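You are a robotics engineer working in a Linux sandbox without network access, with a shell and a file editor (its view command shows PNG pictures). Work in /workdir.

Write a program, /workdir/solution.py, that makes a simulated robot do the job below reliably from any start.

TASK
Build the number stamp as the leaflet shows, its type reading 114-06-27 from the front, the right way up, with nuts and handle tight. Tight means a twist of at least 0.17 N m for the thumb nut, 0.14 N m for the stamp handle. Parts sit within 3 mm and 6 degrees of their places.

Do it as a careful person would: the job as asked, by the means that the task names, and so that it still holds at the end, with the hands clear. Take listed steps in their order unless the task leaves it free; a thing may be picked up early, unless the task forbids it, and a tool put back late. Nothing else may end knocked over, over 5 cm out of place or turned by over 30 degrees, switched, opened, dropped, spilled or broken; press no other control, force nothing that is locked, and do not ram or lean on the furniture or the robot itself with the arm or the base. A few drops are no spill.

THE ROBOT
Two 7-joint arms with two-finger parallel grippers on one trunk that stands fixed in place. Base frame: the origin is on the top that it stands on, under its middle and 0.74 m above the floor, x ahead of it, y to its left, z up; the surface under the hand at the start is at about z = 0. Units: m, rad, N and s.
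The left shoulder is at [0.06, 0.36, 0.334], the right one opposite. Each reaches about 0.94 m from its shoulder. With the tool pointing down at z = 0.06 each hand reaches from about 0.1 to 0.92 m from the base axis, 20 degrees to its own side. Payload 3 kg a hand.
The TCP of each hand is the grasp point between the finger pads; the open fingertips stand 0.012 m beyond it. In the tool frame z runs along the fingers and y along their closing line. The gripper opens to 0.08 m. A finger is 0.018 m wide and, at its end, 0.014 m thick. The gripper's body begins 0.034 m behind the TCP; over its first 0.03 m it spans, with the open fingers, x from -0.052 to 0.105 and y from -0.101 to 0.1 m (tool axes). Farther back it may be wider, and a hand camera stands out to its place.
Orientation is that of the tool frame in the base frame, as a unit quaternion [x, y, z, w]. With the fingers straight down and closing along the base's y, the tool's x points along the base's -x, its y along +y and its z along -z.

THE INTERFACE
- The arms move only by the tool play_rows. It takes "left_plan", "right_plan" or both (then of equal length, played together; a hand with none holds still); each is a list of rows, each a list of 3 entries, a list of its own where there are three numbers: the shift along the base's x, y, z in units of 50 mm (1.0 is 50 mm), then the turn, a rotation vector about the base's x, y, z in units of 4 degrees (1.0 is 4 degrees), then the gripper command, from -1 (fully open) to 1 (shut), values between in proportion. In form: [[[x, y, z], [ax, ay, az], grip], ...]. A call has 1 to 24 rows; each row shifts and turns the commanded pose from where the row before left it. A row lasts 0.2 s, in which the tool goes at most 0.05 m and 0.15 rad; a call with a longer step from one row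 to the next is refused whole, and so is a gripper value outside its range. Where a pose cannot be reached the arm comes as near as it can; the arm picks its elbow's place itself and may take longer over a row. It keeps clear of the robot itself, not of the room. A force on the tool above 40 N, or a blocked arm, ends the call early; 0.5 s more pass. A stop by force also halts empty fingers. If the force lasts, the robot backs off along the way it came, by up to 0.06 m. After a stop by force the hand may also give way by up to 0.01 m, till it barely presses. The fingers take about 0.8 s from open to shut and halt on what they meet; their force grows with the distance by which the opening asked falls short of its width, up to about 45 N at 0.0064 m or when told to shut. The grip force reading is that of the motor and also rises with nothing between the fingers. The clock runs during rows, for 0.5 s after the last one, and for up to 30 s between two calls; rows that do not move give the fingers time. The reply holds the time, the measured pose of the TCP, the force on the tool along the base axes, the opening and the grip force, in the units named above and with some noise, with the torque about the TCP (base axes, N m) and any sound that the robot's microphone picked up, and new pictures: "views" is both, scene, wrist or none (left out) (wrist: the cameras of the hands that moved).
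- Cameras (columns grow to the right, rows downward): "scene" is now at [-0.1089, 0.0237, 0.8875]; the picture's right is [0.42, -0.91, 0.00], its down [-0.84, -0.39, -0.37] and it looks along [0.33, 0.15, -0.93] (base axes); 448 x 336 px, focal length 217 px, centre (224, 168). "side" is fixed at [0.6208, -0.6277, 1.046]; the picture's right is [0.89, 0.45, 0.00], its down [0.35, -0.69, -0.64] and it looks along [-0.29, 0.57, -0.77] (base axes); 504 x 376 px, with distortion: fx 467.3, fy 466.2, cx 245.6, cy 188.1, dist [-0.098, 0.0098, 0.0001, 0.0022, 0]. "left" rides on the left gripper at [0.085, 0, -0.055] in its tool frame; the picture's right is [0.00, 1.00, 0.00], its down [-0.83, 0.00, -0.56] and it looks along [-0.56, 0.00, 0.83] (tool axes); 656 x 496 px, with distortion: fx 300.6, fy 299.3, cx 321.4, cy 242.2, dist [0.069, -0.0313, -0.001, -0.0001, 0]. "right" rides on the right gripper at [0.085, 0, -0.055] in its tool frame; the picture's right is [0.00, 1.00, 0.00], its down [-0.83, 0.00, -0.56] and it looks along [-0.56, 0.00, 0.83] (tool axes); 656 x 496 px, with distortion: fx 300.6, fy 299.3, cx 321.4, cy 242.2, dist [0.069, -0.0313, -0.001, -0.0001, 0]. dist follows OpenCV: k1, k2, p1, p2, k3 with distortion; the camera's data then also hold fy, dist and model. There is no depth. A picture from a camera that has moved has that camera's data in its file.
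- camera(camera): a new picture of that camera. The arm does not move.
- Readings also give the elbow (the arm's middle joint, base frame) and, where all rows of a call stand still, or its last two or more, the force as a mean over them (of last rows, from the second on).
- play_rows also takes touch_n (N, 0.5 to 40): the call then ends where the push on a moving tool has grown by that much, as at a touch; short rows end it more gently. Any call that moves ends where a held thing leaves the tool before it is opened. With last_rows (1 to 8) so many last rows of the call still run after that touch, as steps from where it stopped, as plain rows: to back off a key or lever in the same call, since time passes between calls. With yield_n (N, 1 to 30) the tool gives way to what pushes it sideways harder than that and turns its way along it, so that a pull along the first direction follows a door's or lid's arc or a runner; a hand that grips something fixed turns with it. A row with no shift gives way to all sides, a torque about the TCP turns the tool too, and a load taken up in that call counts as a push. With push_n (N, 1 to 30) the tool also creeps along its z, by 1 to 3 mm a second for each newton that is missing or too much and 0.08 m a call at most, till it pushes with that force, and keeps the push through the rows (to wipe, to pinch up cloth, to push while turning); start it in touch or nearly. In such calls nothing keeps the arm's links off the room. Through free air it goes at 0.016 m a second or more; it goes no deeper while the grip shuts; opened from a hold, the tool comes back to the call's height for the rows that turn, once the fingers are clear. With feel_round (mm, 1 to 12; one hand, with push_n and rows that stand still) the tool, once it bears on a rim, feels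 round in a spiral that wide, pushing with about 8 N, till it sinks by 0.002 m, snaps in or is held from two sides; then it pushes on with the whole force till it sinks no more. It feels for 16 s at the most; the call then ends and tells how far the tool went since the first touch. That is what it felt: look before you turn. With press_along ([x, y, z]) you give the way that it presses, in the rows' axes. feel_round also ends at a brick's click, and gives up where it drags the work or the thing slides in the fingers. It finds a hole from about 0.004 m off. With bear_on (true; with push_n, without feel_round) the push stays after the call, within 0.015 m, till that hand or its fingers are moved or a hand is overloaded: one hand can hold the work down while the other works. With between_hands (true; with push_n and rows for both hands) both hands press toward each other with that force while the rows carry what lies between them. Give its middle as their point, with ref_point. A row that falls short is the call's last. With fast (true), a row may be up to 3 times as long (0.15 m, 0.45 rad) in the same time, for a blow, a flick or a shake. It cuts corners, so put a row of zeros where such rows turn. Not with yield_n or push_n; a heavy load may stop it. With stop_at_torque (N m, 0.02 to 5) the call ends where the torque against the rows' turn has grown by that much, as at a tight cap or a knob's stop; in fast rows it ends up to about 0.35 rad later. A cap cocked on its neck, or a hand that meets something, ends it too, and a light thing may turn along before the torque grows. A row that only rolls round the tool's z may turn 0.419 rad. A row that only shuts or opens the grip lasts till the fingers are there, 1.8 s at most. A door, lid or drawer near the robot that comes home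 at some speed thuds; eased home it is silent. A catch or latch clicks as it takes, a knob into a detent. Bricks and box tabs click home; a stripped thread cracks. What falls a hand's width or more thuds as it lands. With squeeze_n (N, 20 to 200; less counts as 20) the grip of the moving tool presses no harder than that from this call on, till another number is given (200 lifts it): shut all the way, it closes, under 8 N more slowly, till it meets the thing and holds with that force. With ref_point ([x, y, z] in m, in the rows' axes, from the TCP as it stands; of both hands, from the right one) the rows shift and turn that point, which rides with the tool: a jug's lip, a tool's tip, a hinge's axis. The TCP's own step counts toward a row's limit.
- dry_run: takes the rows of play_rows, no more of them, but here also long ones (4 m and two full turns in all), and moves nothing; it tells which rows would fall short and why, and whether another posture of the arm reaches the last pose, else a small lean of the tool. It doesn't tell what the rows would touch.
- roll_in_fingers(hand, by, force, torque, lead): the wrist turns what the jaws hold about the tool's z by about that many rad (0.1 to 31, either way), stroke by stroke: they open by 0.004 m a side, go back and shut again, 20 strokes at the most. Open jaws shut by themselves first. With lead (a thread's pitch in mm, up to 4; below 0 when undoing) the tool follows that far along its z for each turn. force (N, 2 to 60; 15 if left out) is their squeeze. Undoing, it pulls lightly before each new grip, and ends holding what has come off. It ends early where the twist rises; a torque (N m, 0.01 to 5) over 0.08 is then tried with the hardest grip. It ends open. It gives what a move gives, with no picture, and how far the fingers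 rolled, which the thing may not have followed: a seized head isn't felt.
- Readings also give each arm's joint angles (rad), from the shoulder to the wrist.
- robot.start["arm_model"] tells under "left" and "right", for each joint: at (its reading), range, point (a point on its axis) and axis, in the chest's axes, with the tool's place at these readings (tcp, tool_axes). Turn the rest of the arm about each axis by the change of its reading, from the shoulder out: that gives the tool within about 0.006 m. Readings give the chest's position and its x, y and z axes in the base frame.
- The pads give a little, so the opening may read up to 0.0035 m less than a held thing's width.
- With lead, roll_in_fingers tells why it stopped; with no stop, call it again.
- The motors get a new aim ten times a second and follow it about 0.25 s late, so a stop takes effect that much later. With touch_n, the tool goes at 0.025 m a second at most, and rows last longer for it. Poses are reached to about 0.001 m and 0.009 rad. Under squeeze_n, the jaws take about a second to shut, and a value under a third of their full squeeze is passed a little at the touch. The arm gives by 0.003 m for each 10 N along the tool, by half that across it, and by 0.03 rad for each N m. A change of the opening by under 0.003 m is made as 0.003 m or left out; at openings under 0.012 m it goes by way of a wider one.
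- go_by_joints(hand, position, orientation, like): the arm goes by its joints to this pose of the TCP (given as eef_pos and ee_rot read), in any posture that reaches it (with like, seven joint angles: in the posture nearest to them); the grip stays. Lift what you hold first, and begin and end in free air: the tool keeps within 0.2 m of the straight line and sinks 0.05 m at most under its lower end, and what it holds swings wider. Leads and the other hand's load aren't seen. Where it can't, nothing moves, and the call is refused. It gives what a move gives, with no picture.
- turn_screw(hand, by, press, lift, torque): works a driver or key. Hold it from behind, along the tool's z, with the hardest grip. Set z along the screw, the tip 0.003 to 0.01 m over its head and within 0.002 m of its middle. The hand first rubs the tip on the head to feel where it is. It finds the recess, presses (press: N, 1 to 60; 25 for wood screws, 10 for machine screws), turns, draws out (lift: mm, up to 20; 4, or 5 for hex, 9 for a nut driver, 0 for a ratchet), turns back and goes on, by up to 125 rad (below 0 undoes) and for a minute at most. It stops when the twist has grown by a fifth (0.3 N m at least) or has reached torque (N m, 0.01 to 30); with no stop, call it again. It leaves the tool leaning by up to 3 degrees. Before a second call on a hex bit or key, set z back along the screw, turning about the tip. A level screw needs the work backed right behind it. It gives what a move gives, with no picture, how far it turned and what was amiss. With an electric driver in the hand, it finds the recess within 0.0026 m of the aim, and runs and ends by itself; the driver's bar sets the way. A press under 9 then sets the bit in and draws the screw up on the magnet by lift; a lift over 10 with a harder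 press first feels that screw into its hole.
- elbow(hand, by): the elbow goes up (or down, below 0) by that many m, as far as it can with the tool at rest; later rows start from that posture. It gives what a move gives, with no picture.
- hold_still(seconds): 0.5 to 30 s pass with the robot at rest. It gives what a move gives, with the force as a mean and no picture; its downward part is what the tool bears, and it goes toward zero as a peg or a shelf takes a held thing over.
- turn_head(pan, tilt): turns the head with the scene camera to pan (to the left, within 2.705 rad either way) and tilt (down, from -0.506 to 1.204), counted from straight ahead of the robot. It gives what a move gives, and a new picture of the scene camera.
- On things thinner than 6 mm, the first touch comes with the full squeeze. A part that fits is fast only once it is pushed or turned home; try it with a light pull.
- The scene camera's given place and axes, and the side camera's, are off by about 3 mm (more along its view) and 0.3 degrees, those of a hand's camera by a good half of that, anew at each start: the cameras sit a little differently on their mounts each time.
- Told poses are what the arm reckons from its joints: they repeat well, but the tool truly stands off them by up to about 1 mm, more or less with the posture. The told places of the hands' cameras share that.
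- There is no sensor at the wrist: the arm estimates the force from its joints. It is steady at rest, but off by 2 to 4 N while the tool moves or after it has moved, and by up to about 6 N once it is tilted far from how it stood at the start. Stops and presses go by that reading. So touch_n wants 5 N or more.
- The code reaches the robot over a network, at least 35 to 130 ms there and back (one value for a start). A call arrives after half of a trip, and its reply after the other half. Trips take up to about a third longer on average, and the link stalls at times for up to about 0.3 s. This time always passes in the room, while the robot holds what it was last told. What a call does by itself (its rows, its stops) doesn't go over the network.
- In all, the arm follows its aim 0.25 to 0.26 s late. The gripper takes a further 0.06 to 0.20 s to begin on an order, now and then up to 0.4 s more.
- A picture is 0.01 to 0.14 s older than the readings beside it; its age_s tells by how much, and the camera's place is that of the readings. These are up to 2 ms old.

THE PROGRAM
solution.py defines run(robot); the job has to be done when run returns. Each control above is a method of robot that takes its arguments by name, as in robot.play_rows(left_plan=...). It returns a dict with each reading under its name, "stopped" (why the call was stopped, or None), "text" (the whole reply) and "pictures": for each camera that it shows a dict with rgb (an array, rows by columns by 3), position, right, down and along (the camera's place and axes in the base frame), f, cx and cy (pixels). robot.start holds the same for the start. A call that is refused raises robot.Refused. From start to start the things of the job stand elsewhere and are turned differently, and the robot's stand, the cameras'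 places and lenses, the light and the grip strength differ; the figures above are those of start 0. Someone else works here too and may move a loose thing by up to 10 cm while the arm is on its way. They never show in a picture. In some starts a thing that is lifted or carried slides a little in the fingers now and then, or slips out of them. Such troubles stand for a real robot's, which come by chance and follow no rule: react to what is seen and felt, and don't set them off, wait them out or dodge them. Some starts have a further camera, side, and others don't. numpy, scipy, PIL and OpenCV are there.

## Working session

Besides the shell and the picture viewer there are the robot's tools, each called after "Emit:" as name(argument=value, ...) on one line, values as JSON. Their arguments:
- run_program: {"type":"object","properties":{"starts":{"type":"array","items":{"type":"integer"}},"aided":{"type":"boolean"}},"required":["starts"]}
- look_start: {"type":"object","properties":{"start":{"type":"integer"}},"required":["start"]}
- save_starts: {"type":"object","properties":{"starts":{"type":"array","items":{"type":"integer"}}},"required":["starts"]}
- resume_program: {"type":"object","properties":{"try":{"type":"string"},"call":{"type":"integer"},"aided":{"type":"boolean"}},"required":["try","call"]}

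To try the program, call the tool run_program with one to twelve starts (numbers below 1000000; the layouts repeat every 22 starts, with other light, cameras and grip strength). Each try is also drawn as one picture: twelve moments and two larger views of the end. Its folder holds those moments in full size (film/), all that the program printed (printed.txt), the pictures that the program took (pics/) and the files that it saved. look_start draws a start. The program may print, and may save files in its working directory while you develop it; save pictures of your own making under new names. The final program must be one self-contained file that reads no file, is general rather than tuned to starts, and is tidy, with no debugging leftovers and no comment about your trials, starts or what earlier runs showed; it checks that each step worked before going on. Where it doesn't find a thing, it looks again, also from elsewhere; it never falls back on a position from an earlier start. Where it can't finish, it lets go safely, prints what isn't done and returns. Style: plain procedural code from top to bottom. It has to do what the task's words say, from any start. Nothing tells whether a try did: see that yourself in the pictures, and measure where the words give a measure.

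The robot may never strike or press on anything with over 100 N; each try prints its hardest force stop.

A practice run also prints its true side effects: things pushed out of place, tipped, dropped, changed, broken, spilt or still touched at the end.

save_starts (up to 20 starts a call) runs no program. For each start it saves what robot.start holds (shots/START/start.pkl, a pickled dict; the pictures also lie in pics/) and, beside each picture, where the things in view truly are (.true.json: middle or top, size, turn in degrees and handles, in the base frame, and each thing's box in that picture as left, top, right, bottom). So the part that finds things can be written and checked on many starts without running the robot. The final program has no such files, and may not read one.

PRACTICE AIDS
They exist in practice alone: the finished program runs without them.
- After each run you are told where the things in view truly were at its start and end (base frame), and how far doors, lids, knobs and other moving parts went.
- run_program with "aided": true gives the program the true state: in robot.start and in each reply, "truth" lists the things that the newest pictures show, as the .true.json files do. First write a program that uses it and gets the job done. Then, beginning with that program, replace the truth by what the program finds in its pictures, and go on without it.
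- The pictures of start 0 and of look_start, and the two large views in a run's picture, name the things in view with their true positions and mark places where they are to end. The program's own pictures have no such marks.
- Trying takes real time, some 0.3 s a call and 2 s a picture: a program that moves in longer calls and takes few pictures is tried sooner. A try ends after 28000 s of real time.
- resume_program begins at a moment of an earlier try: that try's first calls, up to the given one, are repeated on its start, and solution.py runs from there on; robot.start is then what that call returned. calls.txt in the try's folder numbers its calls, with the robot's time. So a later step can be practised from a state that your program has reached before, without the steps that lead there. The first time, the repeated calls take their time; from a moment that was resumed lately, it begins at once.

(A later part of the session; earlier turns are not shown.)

View /workdir/runs/056_start177/film.png

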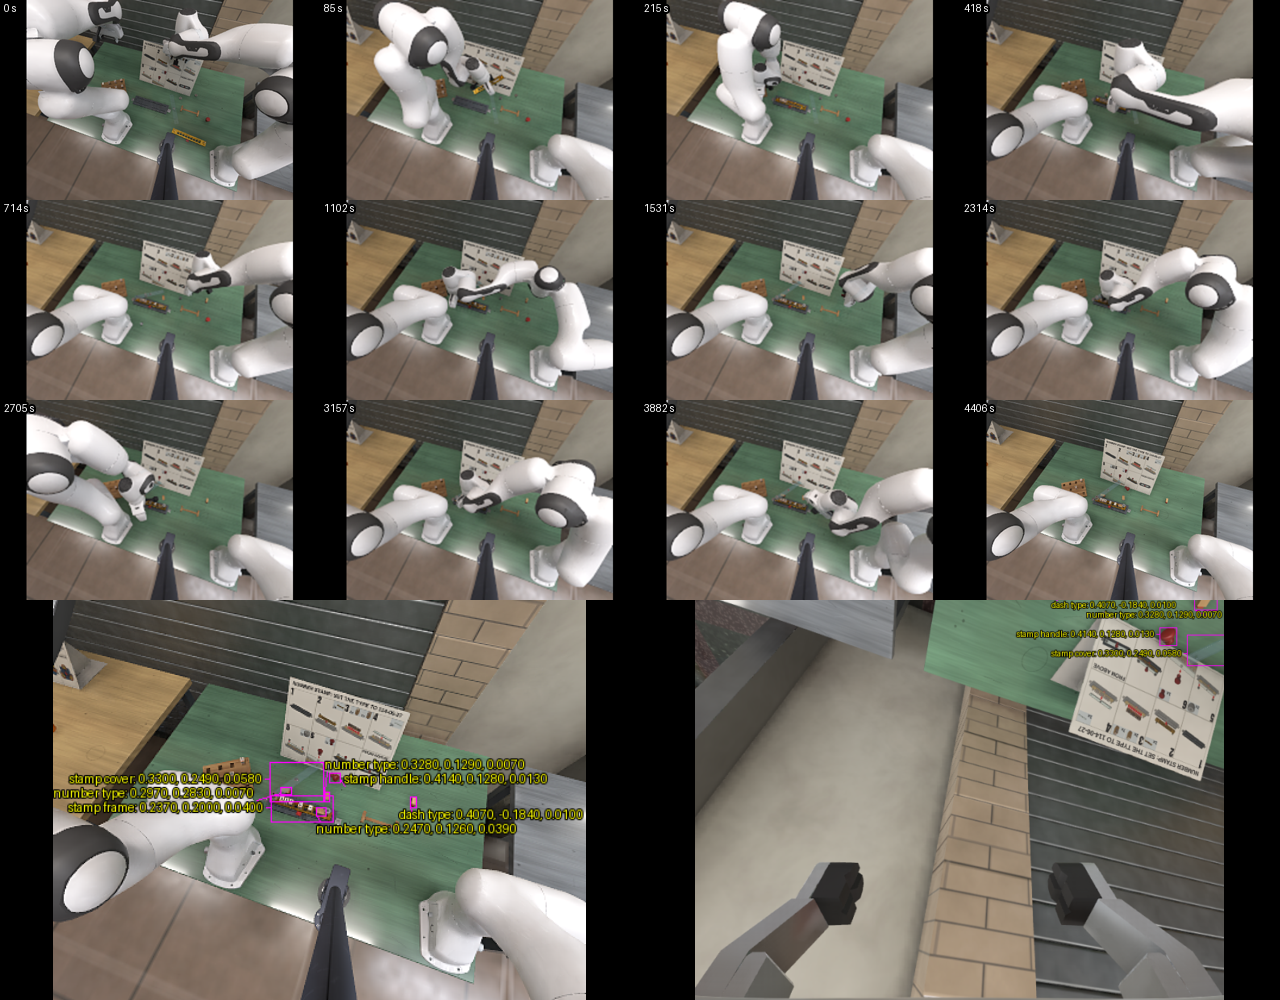

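```bash
cd /workdir; md5sum solution.py dev/solution_clean_v1.py; wc -l dev/p*.py; ls runs | tail -30; ls runs/056_start177 runs/055_start177; ls runs/055_start177/pics | tr '\n' ' ' | cut -c1-3000
```

```text
198e96ba74a5980e4ce26bc63f5c943c  solution.py
82187f5a71d26d6c9d215094e33ec8ab  dev/solution_clean_v1.py
   217 dev/p1_base.py
   247 dev/p2_motion.py
   156 dev/p3_vision.py
   179 dev/p4_parts.py
   180 dev/p5_find.py
   172 dev/p5b_hunt.py
   278 dev/p6_plan.py
   151 dev/p7_do.py
   366 dev/p8_hand.py
   157 dev/p9_job.py
  2103 total
052_start159
052_start160
052_start161
052_start162
052_start163
053_start164
053_start165
053_start166
053_start167
053_start168
053_start169
053_start170
053_start171
053_start172
053_start173
053_start174
054_start166
054_start167
055_start175
055_start176
055_start177
055_start178
055_start179
055_start180
055_start181
055_start182
055_start183
055_start184
055_start185
056_start177
runs/055_start177:
calls.txt
film
film.png
pics
printed.txt
solution.py

runs/056_start177:
calls.txt
film
film.png
pics
printed.txt
solution.py
trace.txt
v001.pkl
v002.pkl
v003.pkl
v004.pkl
v005.pkl
v006.pkl
v007.pkl
v008.pkl
v009.pkl
v010.pkl
v011.pkl
v012.pkl
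v013.pkl
v014.pkl
v015.pkl
v016.pkl
v017.pkl
v018.pkl
v019.pkl
v020.pkl
v021.pkl
v022.pkl
v023.pkl
v024.pkl
v025.pkl
v026.pkl
v027.pkl
v028.pkl
v029.pkl
v030.pkl
v031.pkl
v032.pkl
v033.pkl
v034.pkl
v035.pkl
v036.pkl
v037.pkl
v038.pkl
v039.pkl
v040.pkl
v041.pkl
v042.pkl
v043.pkl
v044.pkl
v045.pkl
v046.pkl
v047.pkl
v048.pkl
v049.pkl
v050.pkl
v051.pkl
v052.pkl
v053.pkl
v054.pkl
v055.pkl
v056.pkl
v057.pkl
v058.pkl
v059.pkl
v060.pkl
v061.pkl
v062.pkl
v063.pkl
v064.pkl
v065.pkl
v066.pkl
v067.pkl
v068.pkl
v069.pkl
v070.pkl
v071.pkl
v072.pkl
v073.pkl
v074.pkl
v075.pkl
v076.pkl
v077.pkl
v078.pkl
v079.pkl
v080.pkl
v081.pkl
v082.pkl
v083.pkl
v084.pkl
v085.pkl
v086.pkl
v087.pkl
v088.pkl
v089.pkl
v090.pkl
v091.pkl
v092.pkl
v093.pkl
v094.pkl
v095.pkl
v096.pkl
v097.pkl
v098.pkl
v099.pkl
v100.pkl
v101.pkl
v102.pkl
v103.pkl
v104.pkl
v105.pkl
v106.pkl
v107.pkl
v108.pkl
v109.pkl
v110.pkl
v111.pkl
v112.pkl
v113.pkl
v114.pkl
v115.pkl
v116.pkl
v117.pkl
v118.pkl
v119.pkl
v120.pkl
v121.pkl
v122.pkl
v123.pkl
v124.pkl
v125.pkl
v126.pkl
v127.pkl
v128.pkl
v129.pkl
v130.pkl
v131.pkl
v132.pkl
v133.pkl
v134.pkl
v135.pkl
v136.pkl
v137.pkl
v138.pkl
v139.pkl
v140.pkl
v141.pkl
v142.pkl
v143.pkl
v144.pkl
v145.pkl
v146.pkl
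v147.pkl
v148.pkl
v149.pkl
v150.pkl
v151.pkl
v152.pkl
v153.pkl
v154.pkl
v155.pkl
v156.pkl
v157.pkl
v158.pkl
v159.pkl
v160.pkl
v161.pkl
v162.pkl
v163.pkl
v164.pkl
v165.pkl
v166.pkl
v167.pkl
v168.pkl
v169.pkl
v170.pkl
v171.pkl
v172.pkl
v173.pkl
v174.pkl
v175.pkl
v176.pkl
v177.pkl
v178.pkl
v179.pkl
v180.pkl
v181.pkl
v182.pkl
v183.pkl
v184.pkl
v185.pkl
v186.pkl
v187.pkl
v188.pkl
v189.pkl
v190.pkl
v191.pkl
v192.pkl
v193.pkl
v194.pkl
v195.pkl
v196.pkl
v197.pkl
v198.pkl
v199.pkl
v200.pkl
v201.pkl
v202.pkl
v203.pkl
v204.pkl
v205.pkl
v206.pkl
v207.pkl
v208.pkl
v209.pkl
v210.pkl
v211.pkl
v212.pkl
v213.pkl
v214.pkl
v215.pkl
v216.pkl
v217.pkl
v218.pkl
v219.pkl
v220.pkl
v221.pkl
v222.pkl
v223.pkl
v224.pkl
v225.pkl
v226.pkl
v227.pkl
v228.pkl
v229.pkl
v230.pkl
v231.pkl
v232.pkl
v233.pkl
v234.pkl
v235.pkl
v236.pkl
v237.pkl
v238.pkl
v239.pkl
v240.pkl
v241.pkl
v242.pkl
v243.pkl
v244.pkl
v245.pkl
v246.pkl
v247.pkl
v248.pkl
v249.pkl
v250.pkl
v251.pkl
v252.pkl
v253.pkl
v254.pkl
v255.pkl
v256.pkl
v257.pkl
v258.pkl
v259.pkl
v260.pkl
v261.pkl
v262.pkl
v263.pkl
v264.pkl
v265.pkl
v266.pkl
v267.pkl
v268.pkl
v269.pkl
v270.pkl
v271.pkl
v272.pkl
v273.pkl
v274.pkl
v275.pkl
v276.pkl
v277.pkl
v278.pkl
v279.pkl
v280.pkl
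v281.pkl
v282.pkl
v283.pkl
v284.pkl
v285.pkl
v286.pkl
v287.pkl
v288.pkl
v289.pkl
v290.pkl
v291.pkl
v292.pkl
v293.pkl
v294.pkl
v295.pkl
000_left.json 000_left.png 000_right.json 000_right.png 000_scene.json 000_scene.png 000_side.json 000_side.png 011_left.json 011_left.png 013_left.json 013_left.png 015_left.json 015_left.png 016_left.json 016_left.png 018_left.json 018_left.png 021_left.json 021_left.png 023_left.json 023_left.png 028_right.json 028_right.png 030_right.json 030_right.png 032_right.json 032_right.png 033_right.json 033_right.png 036_right.json 036_right.png 038_right.json 038_right.png 045_left.json 045_left.png 048_left.json 048_left.png 051_left.json 051_left.png 062_left.json 062_left.png 065_left.json 065_left.png 071_left.json 071_left.png 084_left.json 084_left.png 088_left.json 088_left.png 093_left.json 093_left.png 096_left.json 096_left.png 1000_left.json 1000_left.png 1002_left.json 1002_left.png 1005_left.json 1005_left.png 1007_left.json 1007_left.png 1010_left.json 1010_left.png 1013_left.json 1013_left.png 1020_right.json 1020_right.png 1024_right.json 1024_right.png 1027_right.json 1027_right.png 1032_right.json 1032_right.png 1037_left.json 1037_left.png 1040_left.json 1040_left.png 1042_left.json 1042_left.png 1044_left.json 1044_left.png 1046_left.json 1046_left.png 1048_left.json 1048_left.png 104_left.json 104_left.png 1050_left.json 1050_left.png 1052_left.json 1052_left.png 1054_left.json 1054_left.png 1056_left.json 1056_left.png 1058_left.json 1058_left.png 1060_left.json 1060_left.png 1062_left.json 1062_left.png 1064_left.json 1064_left.png 1066_left.json 1066_left.png 1069_left.json 1069_left.png 1071_left.json 1071_left.png 1073_left.json 1073_left.png 1075_left.json 1075_left.png 1079_right.json 1079_right.png 1081_right.json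 1081_right.png 1083_right.json 1083_right.png 1087_left.json 1087_left.png 1089_left.json 1089_left.png 1091_left.json 1091_left.png 1093_left.json 1093_left.png 1095_left.json 1095_left.png 1097_left.json 1097_left.png 1099_left.json 1099_left.png 1101_left.json 1101_left.png 1103_left.json 1103_left.png 1106_left.json 1106_left.png 1109_left.json 1109_left.png 1116_left.json 1116_left.png 111_left.json 111_left.png 1122_right.json 1122_right.png 1125_right.json 1125_right.png 1130_right.json 1130_right.png 1134_right.json 1134_right.png 1142_right.json 1142_right.png 1144_right.json 1144_right.png 1147_right.json 1147_right.png 114_left.json 114_left.png 1150_right.json 1150_right.png 1152_right.json 1152_right.png 1155_right.json 1155_right.png 1162_left.json 1162_left.png 1164_left.json 1164_left.png 1167_right.json 1167_right.png 1170_left.json 1170_left.png 1173_left.json 1173_left.png 1175_left.json 1175_left.png 1177_left.json 1177_left.png 1182_right.json 1182_right.png 1184_right.json 1184_right.png 1186_right.json 1186_right.png 1188_right.json 1188_right.png 1190_right.json 1190_right.png 1193_left.json 1193_left.png 1195_left.json 1195_left.png 1197_left.json 1197_left.png 1199_left.json 1199_left.png 1201_left.json 1201_left.png 1203_left.json 1203_left.png 1205_left.json 1205_left.png 1207_left.j
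```

```bash
cd /workdir/dev; cat p9_job.py
```

```text
# ---------------------------------------------------------------- the job

TEXT = "114-06-27"
TWIST = {"nut": 0.2, "handle": 0.17}  # N m, a little over the 0.17 and 0.14 that count as tight
THREAD = 5.5  # how far a nut or the handle goes down its stud at the most, at 1 mm a turn
TRAVEL = {"nut": 54, "handle": 31}  # how far the jaws turn each, which is farther than its thread goes
FREE_RUN = 20  # from this angle on, the handle may come home within a long stroke
LONG_STROKE, HALF_TURN, SHORT_STROKE = 12, 8, 3  # rows


def roll(hand, way, count=LONG_STROKE):
    """Rolls the upright tool about its axis, clockwise for way 1, by these rows if the wrist has room. Gives the angle."""
    row = [[0, 0, 0], list(way * tool_pose(hand)[:3, 2] * np.degrees(ROLL_STEP) / 4), state["grip"][hand]]
    rows = [row] * min(count, stroke_rows(hand, joints(hand), way, obstacles())[0])
    while rows and not in_reach(hand, rows):
        rows = rows[:-2]
    return ROLL_STEP * len(rows) if rows and not call("play_rows", **{hand + "_plan": rows})["stopped"] else 0.0


def roll_across(hand):
    """Rolls the open jaws back, or on for want of room, so that they close across the frame during a short stroke."""
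    spare = (yaw_of(state["places"]["frame"]) - yaw_of(tool_pose(hand)) - 0.3) % np.pi - 0.1
    back = SHORT_STROKE + int(spare / ROLL_STEP)
    room_back, room_on = (stroke_rows(hand, joints(hand), way, obstacles())[0] for way in (-1, 1))
    if back > room_back and HALF_TURN - back + SHORT_STROKE <= room_on:
        back -= HALF_TURN
    roll(hand, -np.sign(back), abs(back))


def regrip(plan, home, height):
    """Centres the open, upright jaws on a part that is this far above its home and shuts them. Tells whether they meet it."""
    hand = plan["hand"]
    glide(hand, place(*carry(home, [0, 0, plan["G"][2, 3] + height]), yaw_of(tool_pose(hand) @ DOWN)) @ DOWN, 4, touch_n=12)
    set_jaws(hand, 0)
    return abs(opening(hand) - plan["width"]) < 3.5


def run_down(name, plan, home, turned, angle):
    """Turns a part on till the jaws have gone an angle in all. Gives whether the wrist feels it tight, and how far they went.

    Jaws that slip on the round handle would tip the stamp, unless they close across the frame and their strokes are short.
    """
    hand = plan["hand"]
    for count in range(60):
        short = name == "handle" and (turned > FREE_RUN or "on stud" in plan)
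        set_jaws(hand, plan["width"] + 8)
        if short:
            roll_across(hand)
        else:
            roll(hand, -1)
        if not regrip(plan, home, max(0.5, THREAD - 1 - turned / 6)):
            return False, turned
        if turned > angle:
            break
        stroke = roll(hand, 1, SHORT_STROKE if short else LONG_STROKE)
        short and trace("short stroke", stroke, np.degrees((yaw_of(tool_pose(hand)) - yaw_of(state["places"]["frame"]) + np.pi / 2) % np.pi - np.pi / 2), force(hand), state["reading"][hand + "_moment"][2])
        turned += stroke
        if count > 1 and stroke < 0.7:
            trace("no roll room")
            return False, turned
    stopped = call("roll_in_fingers", hand=hand, by=3, force=60, torque=TWIST[kind(name)], lead=1.0)["stopped"]
    st("checked %s" % stopped, hand, name, home)
    return "torque asked for" in (stopped or ""), turned


def screw_home(name, plan, goal):
    """Screws a part that is held on its stud down. Tells whether it is tight and lies on what it clamps."""
    hand, home, turned, angle = plan["hand"], raised(goal, -THREAD), 0.0, TRAVEL[kind(name)]
    del state["held"][hand]
    note(name, home)
    st("contact", hand, name, home)
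    if "on stud" not in plan:
        roll(hand, -1)
        turned = roll(hand, 1)
    for _ in range(4):
        tight, turned = run_down(name, plan, home, turned, angle)
        set_jaws(hand, plan["put"]["jaws"])
        rise(hand)
        view = look(hand)
        T, met = fit(name, [view], raised(home, 3), (0, 0, 5, 0, 0, 0), (0.5, 0.5, 2, 0, 0, 0))
        gap = T[2, 3] - home[2, 3]
        trace("screwed", name, tight, float(gap), float(met), shows(name, view, T, met))
        if tight and gap < 3:
            return True
        if not regrip(plan, home, 2):
            break
        angle = max(angle, turned + 6 + 7 * max(gap, 0))
    set_jaws(hand, plan["put"]["jaws"])
    lose(name)
    return False


def fill(slot):
    """Puts one of the loose type that bear the right sign into a slot of the frame. Tells whether it did."""
    names = [name for name, sign in state["signs"].items() if sign == TEXT[slot] and name not in state["built"]]
    names.sort(key=lambda name: name not in state["places"])
    return any(deliver(name, "frame", [place(PITCH * (slot - 4), 0, -2)], 17, leave) for name in names)


def set_type():
    """Fills the slots from the left, and comes back to those that stay empty. Gives the ones that still are."""
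    empty = range(len(TEXT))
    for again in range(3):
        if again and empty:
            read_rack(close_views(state["places"]["rack"][:3, 3]))
        empty = [slot for slot in empty if not fill(slot)]
    return empty


def round_seats(x, z):
    return [place(x, 0, z, yaw) for yaw in np.radians(ROUND)]


def build():
    """Does the leaflet's steps in their order. Gives what is left undone, or None."""
    clear_the_way()
    missing = survey()
    checkpoint("survey")
    if missing:
        return f"nothing is built, as the {missing} can't be found"
    if not deliver("frame", "jig", [IN_JIG], 7, leave):
        return "the frame is not in the jig, and nothing is built on it"
    checkpoint("frame")
    empty = set_type()
    if empty:
        return f"the type {' '.join(TEXT[slot] for slot in empty)}, the cover, the nuts and the handle are not fitted"
    checkpoint("type")
    if not deliver("cover", "frame", [place(z=34), place(z=34, yaw=np.pi)], 13, leave):
        return "the cover, the nuts and the handle are not fitted"
    checkpoint("cover")
    for name, x in (("nut 1", -STUD), ("nut 2", STUD)):
        if not deliver(name, "frame", round_seats(x, 45), 3, screw_home, plumb=True):
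            return "the nuts are not both tight, and the handle is not fitted"
    checkpoint("nuts")
    if not deliver("handle", "frame", round_seats(0, 47.5), 3, screw_home, plumb=True):
        return "the handle is not tight"
    return None


def run(robot):
    state.update(robot=robot, reading=robot.start, places={}, missing={}, misses=[], held={}, signs={}, built={},
                 taken=set(), calibrated=set(), grip=dict.fromkeys(OTHER, -1.0), parked=dict.fromkeys(OTHER),
                 mount=dict.fromkeys(OTHER, np.eye(4)))
    begin(robot)
    try:
        undone = build()
    except robot.Refused as why:
        undone = f"the stamp is unfinished, as the robot refused a move: {why}"
    trace("RESULT", undone)
    print(f"Not done: {undone}." if undone else f"The stamp is built and reads {TEXT}.")
    for hand in list(state["held"]):
        abandon(hand)
    for hand in OTHER:
        if not state["parked"][hand]:
            park(hand)
```

```bash
cd /workdir/dev; cat p8_hand.py
```

```text
# ---------------------------------------------------------------- handling parts

IN_JIG = place(z=17)
LIKE_PLACES = {"frame": (0, -PITCH, PITCH), "cover": range(-28, 29, 4)}  # shifts along a part at which most of its edges fit too


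def shows(name, view, T, met):
    """Whether a view bears out that a part is at a fitted pose: by its edges, and by its label or colour."""
    if is_fallen(name, T) or name == "cover":
        return met > 0.45
    if kind(name) == "type":
        return met > 0.5 and read_label([view], T)[1] > 0.55
    z, _, _, (x0, x1, y0, y1) = LOOKS[kind(name)][:4]
    x, y = np.meshgrid(np.linspace(x0, x1, 12), np.linspace(y0, y1, 6))
    colour = likeness([view], carry(T, np.stack([x, y, 0 * x + z], 2)), name).mean()
    trace("colour", name, float(colour))
    return met > (0.45 if colour > 0.08 else 0.62)


def shift_to_fit(name, view, T, reach):
    """Fits a part that may have been shifted by up to reach and turned a little, but not lifted or tipped."""
    turn = 0 if kind(name) in SCREWED and not is_fallen(name, T) else 0.006 * reach
    return fit(name, [view], T, (reach, reach, 0, 0, 0, turn), (3, 3, 0, 0, 0, turn))


def sight(name, hand):
    """Looks at a part that is thought to be at its known place. Tells whether it is."""
    view = look(hand)
    T, met = shift_to_fit(name, view, state["places"][name], 7)
    if name in LONG:
        along = [shift_to_fit(name, view, T @ place(x), 2) for x in LIKE_PLACES[name]]
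        T, met = max(along, key=lambda found: found[1] + 0.3 * (name == "frame") * tab_shows([view], found[0]))
    if not shows(name, view, T, met):
        trace("not sighted", name, float(met), view["n"])
        state["misses"].append(middle_of(name, T))
        lose(name)
        return False
    if kind(name) == "type" and not is_fallen(name, T):
        sign, _, T = read_label([view], T)
        if sign != state["signs"][name] and name in state["taken"]:
            lose(name)
            name = f"type {len(POCKETS) + len(state['signs'])}"
            state["taken"].add(name)
        state["signs"][name] = sign
    note(name, T)
    return True


def refit_held(hand, view, upright=True):
    """Corrects where the held part sits in the fingers. One that was taken upright is also tried as sunk or swung."""
    name, in_hand = state["held"][hand]
    tool, long = view["tool"], name in LONG
    pads = place(*tool[:3, 3], np.arctan2(-tool[0, 1], tool[1, 1]))
    turn, sway = 0.01 * (kind(name) not in SCREWED), 0.03 * (name == "handle")
    T, met = fit(name, [view], tool @ in_hand, (0,) * 6, (0.3 * long, 1, 1, turn, turn, turn), pads)
    if upright and met < 0.7:
        slid, slid_met = fit(name, [view], tool @ in_hand, (6 * long, 0, 7, 4 * sway, 0.2, 0), (2 * long, 1, 2, 0.01 + sway, 0.05, turn), pads)
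        slid_met > met + 0.1 and trace("slid?", float(met), float(slid_met), (inv(tool) @ slid)[:3, 3] - in_hand[:3, 3], np.degrees(lean_of(slid)))
        if slid_met > met + 0.2:
            T = slid
    state["held"][hand], view["held"][name] = (name, inv(tool) @ T), T
    held_truth(hand, view, met)


def come_over(hand, way):
    """Takes the arm to the handiest of the postures from which it can come down in a way that was planned."""
    return travel(hand, way["Q"][np.argmin(way["costs"] + detour(way["Q"], joints(hand)))])


def let_go(hand, jaws):
    name, in_hand = state["held"].pop(hand)
    note(name, tool_pose(hand) @ in_hand)
    set_jaws(hand, jaws)
    rise(hand)


def take(name, plan):
    """Grips a part as planned. Tells whether it is in the hand, or None where the plan is not to blame."""
    hand, G, planned, sign = plan["hand"], plan["G"], state["places"][name], state["signs"].get(name)
    set_jaws(hand, plan["take"]["jaws"])
    if not travel(hand, plan["q"]):
        return False
    if not sight(name, hand):
        return False
    if name not in state["places"] or state["signs"].get(name) != sign:
        return None
    T = state["places"][name]
    shift, turn = difference(planned, T)
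    if norm(shift) > 8 or norm(turn) > 0.15:
        return None
    if not in_reach(hand, rows_to(hand, as_gripped(name, T, plan["width"]) @ G, 8)):
        trace("out of reach")
        return False
    glide(hand, place(*18 * plan["take"]["out"]) @ as_gripped(name, T, plan["width"]) @ G, 8)
    closer, met = shift_to_fit(name, look(hand), T, 2)
    T = as_gripped(name, closer if met > 0.45 else T, plan["width"])
    if glide(hand, place(*3 * plan["take"]["out"]) @ T @ G, 8, touch_n=8):
        glide(hand, T @ G, 2, touch_n=6)
    shift, turn = difference(T @ G, tool_pose(hand))
    trace("at grasp", shift, np.degrees(turn))
    if norm(shift) > 3.5 or norm(turn) > 0.06:
        return False
    set_jaws(hand, 0)
    stand(hand, 3)
    if abs(opening(hand) - plan["width"]) > 3.5:
        trace("bad grip", opening(hand))
        set_jaws(hand, plan["take"]["jaws"])
        state["misses"].append(middle_of(name, T))
        lose(name)
        return False
    turn = 0 if kind(name) in SCREWED else 0.02
    T, _ = fit(name, [look(hand)], T, (0,) * 6, (1.5, 1.5, 0, 0, 0, turn))
    in_hand = inv(tool_pose(hand)) @ T
    state["held"][hand] = name, in_hand
    state["taken"].add(name)
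    del state["places"][name]
    return True


def refit_host(host, view):
    """Corrects the pose of the jig, or of the frame as far as the jig gives it room, and of what is built on it."""
    T, met = fit(host, [view], state["places"][host], (3, 3, 0, 0, 0, 0.01), (2, 2, 0.3 * (host == "frame"), 0, 0, 0.01))
    if met > 0.4 and (host == "jig" or norm(difference(state["places"]["jig"] @ IN_JIG, T)[0]) < 3.5):
        state["places"][host] = T
        state["places"].update({name: T @ seat for name, seat in state["built"].items()})


def line_up(hand, host, seat, height):
    """Looks at the held part and its host and moves it to a height over its seat. Gives the tool's pose at the seat, or None."""
    view = look(hand)
    refit_held(hand, view)
    name, in_hand = state["held"][hand]
    if name != "frame":
        refit_host(host, view)
    aim = state["places"][host] @ seat @ inv(in_hand)
    if kind(name) in SCREWED and lean_of(view["held"][name]) > 0.06:
        return None
    return aim if in_reach(hand, rows_to(hand, aim, 6)) and glide(hand, raised(aim, height), 6) else None


def sink(hand, aim, entry):
    """Lowers the tool to a pose from the height at which its load enters. Tells whether it got there; else it goes back up."""
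    if entry < 5 or glide(hand, raised(aim, 3), 2, touch_n=7):
        glide(hand, raised(aim, -2.5 if entry < 5 else -5), 1, touch_n=7)
    tell("down", hand); trace("err", difference(aim, tool_pose(hand))[0], np.degrees(difference(aim, tool_pose(hand))[1]))
    short = tool_pose(hand)[2, 3] - aim[2, 3]
    if short > 2.5:
        glide(hand, raised(tool_pose(hand), entry + 2 - short), 4)
    return short <= 2.5


def insert(hand, host, seat, entry):
    """Puts the held part onto a seat, given in its host's axes. Where it catches on a rim, it is tried a little to each side."""
    offsets = sorted(itertools.product(range(-2, 3), repeat=2), key=lambda offset: np.hypot(offset[0], 1.5 * offset[1]))
    for count, twist in ((1, 0), (11, 0), (21, 0.005), (21, -0.005)):
        for height in (entry + 7, entry + 2):
            aim = line_up(hand, host, seat, height) if hand in state["held"] else None
            if aim is None:
                trace("can't line up")
                return False
        goal = state["places"][host] @ seat
        for x, y in offsets[:count]:
            probe = goal @ place(x, y, 0, twist) @ inv(goal) @ aim
            if x or y or twist:
                trace("probe", x, y, twist)
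                glide(hand, raised(probe, entry + 2), 2)
            if sink(hand, probe, entry) or hand not in state["held"]:
                return hand in state["held"]
    return False


def bring(plan, host, seat, entry):
    """Lifts the gripped part and takes it to its seat. Tells whether it is there, and still in the hand."""
    hand = plan["hand"]
    rise(hand)
    return hand in state["held"] and come_over(hand, plan["put"]) and insert(hand, host, seat, entry)


def set_down(hand, plan):
    """Puts the held part on the bench: where a relay was planned, else on any bare place that the hand can get to."""
    name, in_hand = state["held"][hand]
    fallen = is_fallen(name, plan["start"])
    attitude = plan["start"] if fallen else spin(2, yaw_of(tool_pose(hand) @ in_hand))
    goals = [laid(name, spot, spin(2, turn) @ attitude) for spot in free_spots(name) for turn in (0, 0.8, -0.8, 1.6, -1.6)]
    for goal in [plan["goal"]] * ("direct" not in plan) + goals:
        way = access(name, hand, goal, plan["G"], plan["width"], (0, 3, 6, 11, 16))
        if way["cost"] < np.inf and box_gap(goal @ shape(name)["solids"], obstacles()) > 5 and come_over(hand, way):
            refit_held(hand, look(hand), not fallen)
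            aim = raised(goal, way["drop"]) @ inv(state["held"][hand][1])
            if in_reach(hand, rows_to(hand, aim, 8)):
                if glide(hand, raised(aim, 14), 8):
                    glide(hand, raised(aim, -2), 2, touch_n=6)
                if hand in state["held"]:
                    let_go(hand, way["jaws"])
                    note(name, place(*state["places"][name][:2, 3], 0, yaw_of(goal)))
                    if fallen:
                        lose(name)
        if hand not in state["held"]:
            return
    abandon(hand)


def abandon(hand):
    """Lowers the held part where it is till it touches, and lets go of it."""
    name, T = state["held"][hand][0], tool_pose(hand)
    glide(hand, raised(T, -lowest(T @ tool_solids(hand))), 5, touch_n=6)
    if hand in state["held"]:
        let_go(hand, opening(hand) + 12)
        lose(name)


def drag(hand, plan):
    """Leads the held frame along the bench as planned."""
    offset = place(*difference(plan["path"][0] @ plan["G"], tool_pose(hand))[0])
    for goal in offset @ plan["path"][1:] @ plan["G"]:
        if not (hand in state["held"] and in_reach(hand, rows_to(hand, goal, 7)) and glide(hand, goal, 7)):
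            break
    if hand in state["held"]:
        let_go(hand, plan["put"]["jaws"])
        if lean_of(plan["path"][0]) > 0.05:
            lose("frame")


def hand_over(giver, plan):
    """Passes the overturned cover to the other hand, which lays it on the bench the right way up."""
    taker = OTHER[giver]
    rise(giver)
    if giver in state["held"]:
        refit_held(giver, look(giver), False)
    meeting = giver in state["held"] and plan_meeting(giver)
    if not meeting:
        return
    G, tools, ways = meeting
    set_jaws(taker, 50)
    for hand in (giver, taker):
        arrived = come_over(hand, ways[hand])
        state["parked"][hand] = None
        if not arrived:
            break
    if arrived and glide(giver, tools[giver], 15) and glide(taker, tools[taker], 8, touch_n=10):
        set_jaws(taker, 0)
        stand(taker, 3)
        if giver in state["held"] and abs(opening(taker) - plan["width"]) < 3.5:
            state["held"][taker] = state["held"].pop(giver)[0], inv(G)
    empty = giver if taker in state["held"] else taker
    set_jaws(empty, 50)
    glide(empty, tool_pose(empty) @ place(z=-120 * arrived), 15)
    state["parked"] = dict.fromkeys(OTHER, False)
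    if taker in state["held"]:
        set_down(taker, {**plan, "G": G, "start": np.eye(4), "goal": raised(plan["goal"] @ OVERTURNED, -9)})


def shove(name):
    """Presses shut fingers onto a part that can't be gripped where it lies, and slides it toward the open."""
    T, solids = state["places"][name], obstacles(name)
    shifts = np.array([[spin(2, way) @ place(gone) @ spin(2, -way) for gone in (0, 10, 25, 40, 55)] for way in np.radians(ROUND)])
    path = shifts[box_gap((shifts @ T)[:, :, None] @ shape(name)["screens"], solids).sum(1).argmax()]
    middle = middle_of(name, T)
    top = middle + [0, 0, 50 - 50 * entries(middle[None] + [0, 0, 50], middle * [1, 1, 0], T @ shape(name)["screens"]).min()]
    for hand, yaw in itertools.product(sorted(OTHER, key=lambda h: top[1] * MIRROR[h]), np.radians(range(0, 360, 30))):
        tool = place(*top, yaw) @ DOWN @ place(z=-FINGERTIP)
        Q, costs = postures_along(hand, [raised(tool, 70), tool, path[-1] @ tool], solids)
        if len(Q) and box_gap((path @ tool)[:, None] @ np.concatenate([BODY, finger_boxes(0)]), solids).min() > 0.5:
            set_jaws(hand, 0)
            if come_over(hand, {"Q": Q, "costs": costs}):
                glide(hand, raised(tool, 10), 10, touch_n=6)
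                if not glide(hand, raised(tool, -6), 2, touch_n=6):
                    glide(hand, path[-1] @ tool_pose(hand), 4, push_n=7)
                    tell("shoved", hand)
                rise(hand)
                return


def is_seated(name, hand, goal):
    """Looks whether a part sits at its goal, a type with its sign the right way up, and notes its pose."""
    view = look(hand)
    if kind(name) == "type":
        sign, match, T = read_label([view], goal, 3)
        seated = sign == state["signs"][name] and match > 0.55 and np.allclose(T, goal)
        trace("seated", name, seated, sign, float(match))
    else:
        T, met = fit(name, [view], goal, (2, 2, 0, 0, 0, 0), (2, 2, 2, 0.02, 0.02, 0.03))
        shift, turn = difference(goal, T)
        seated = shows(name, view, T, met) and np.abs(shift).max() < (3.5 if name == "cover" else 2.4) and norm(turn) < 0.07
        trace("seated", name, seated, shift, np.degrees(turn), float(met))
    note(name, place(*T[:2, 3], goal[2, 3], yaw_of(T)))
    if not seated:
        lose(name)
    return seated


def plan_step(name, goals, barred, plumb):
    """A part's next move: straight to one of its goals where that is handy, else to a better place on the bench.

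    A nut or handle that is on its stud may have taken the thread, so it is only gripped anew and never lifted.
    """
    T = state["places"][name]
    if plumb and norm(middle_of(name, T) - middle_of(name, goals[0])) < 9 and lean_of(T) < 0.5:
        note(name, raised(goals[0], T[2, 3] - goals[0][2, 3]))
        plan = plan_move(name, state["places"][name], goals[:1], barred, plumb=True)
        return plan and {**plan, "direct": True, "on stud": True}
    if is_fallen(name, T) and name == "cover":
        return plan_move(name, T, [raised(spot @ OVERTURNED, 9) for spot in free_spots(name)], barred)
    if is_fallen(name, T) and name == "frame":
        return plan_roll(T, barred)
    if is_fallen(name, T):
        spots = free_spots(name)[:5]
        return plan_tipping(name, T, barred, spots) or plan_turning(name, T, barred, spots)
    plan = None if name == "cover" and abs(T[2, 1]) > 0.05 else plan_move(name, T, goals, barred, 5.5, plumb=plumb)
    if plan:
        return {**plan, "direct": True}
    plans = [plan_relay(name, T, goals, barred, plumb)]
    if name == "frame" and not (plans[0] and plans[0]["cost"] < 4):
        plans.append(plan_drag(T, goals, barred))
    return min(filter(None, plans), key=lambda plan: plan["cost"], default=None)


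def deliver(name, host, seats, entry, finish, plumb=False):
    """Brings a part to one of its seats on a host, by way of the bench where need be, and finishes it there."""
    barred, sign, stuck = [], state["signs"].get(name), 0
    for _ in range(24):
        if name not in state["places"] and not locate(name) or state["signs"].get(name) != sign:
            return False
        plan = plan_step(name, [state["places"][host] @ seat for seat in seats], barred, plumb)
        T = state["places"][name]
        if not plan:
            trace("no plan", name, T[:3].ravel())
            stuck += 1
            if stuck == 6:
                return False
            if stuck > 1 and name in state["taken"] and middle_of(name, T)[2] < 30:
                shove(name)
            lose(name)
            barred.clear()
            continue
        hand, seat, direct = plan["hand"], inv(state["places"][host]) @ plan["goal"], "direct" in plan
        trace("=====", name, sign, "direct" if direct else "drag" if "path" in plan else "relay %.0f->%.0f" % (np.degrees(lean_of(T)), np.degrees(lean_of(plan["goal"]))), hand, plan["cost"], plan["G"][:3].ravel(), plan["take"]["jaws"], plan["put"]["jaws"], T[:3, 3])
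        if direct and name in LONG and come_over(hand, plan["put"]):
            refit_host(host, look(hand))
        taken = take(name, plan)
        if taken is False:
            barred.append((hand, as_gripped(name, T, plan["width"]) @ plan["G"]))
        elif taken and "path" in plan:
            drag(hand, plan)
        elif taken and name == "cover" and is_fallen(name, T):
            hand_over(hand, plan)
        elif taken and direct:
            fitted = "on stud" in plan or bring(plan, host, seat, entry)
            if fitted and finish(name, plan, state["places"][host] @ seat):
                if host == "frame":
                    state["built"][name] = seat
                    note(name, state["places"][host] @ seat)
                return True
            if hand in state["held"] or fitted and plumb:
                barred.append((hand, plan["goal"] @ plan["G"]))
        rise(hand)
        if hand in state["held"]:
            set_down(hand, plan)
    return False


def leave(name, plan, goal):
    let_go(plan["hand"], plan["put"]["jaws"])
    return is_seated(name, plan["hand"], goal)
```

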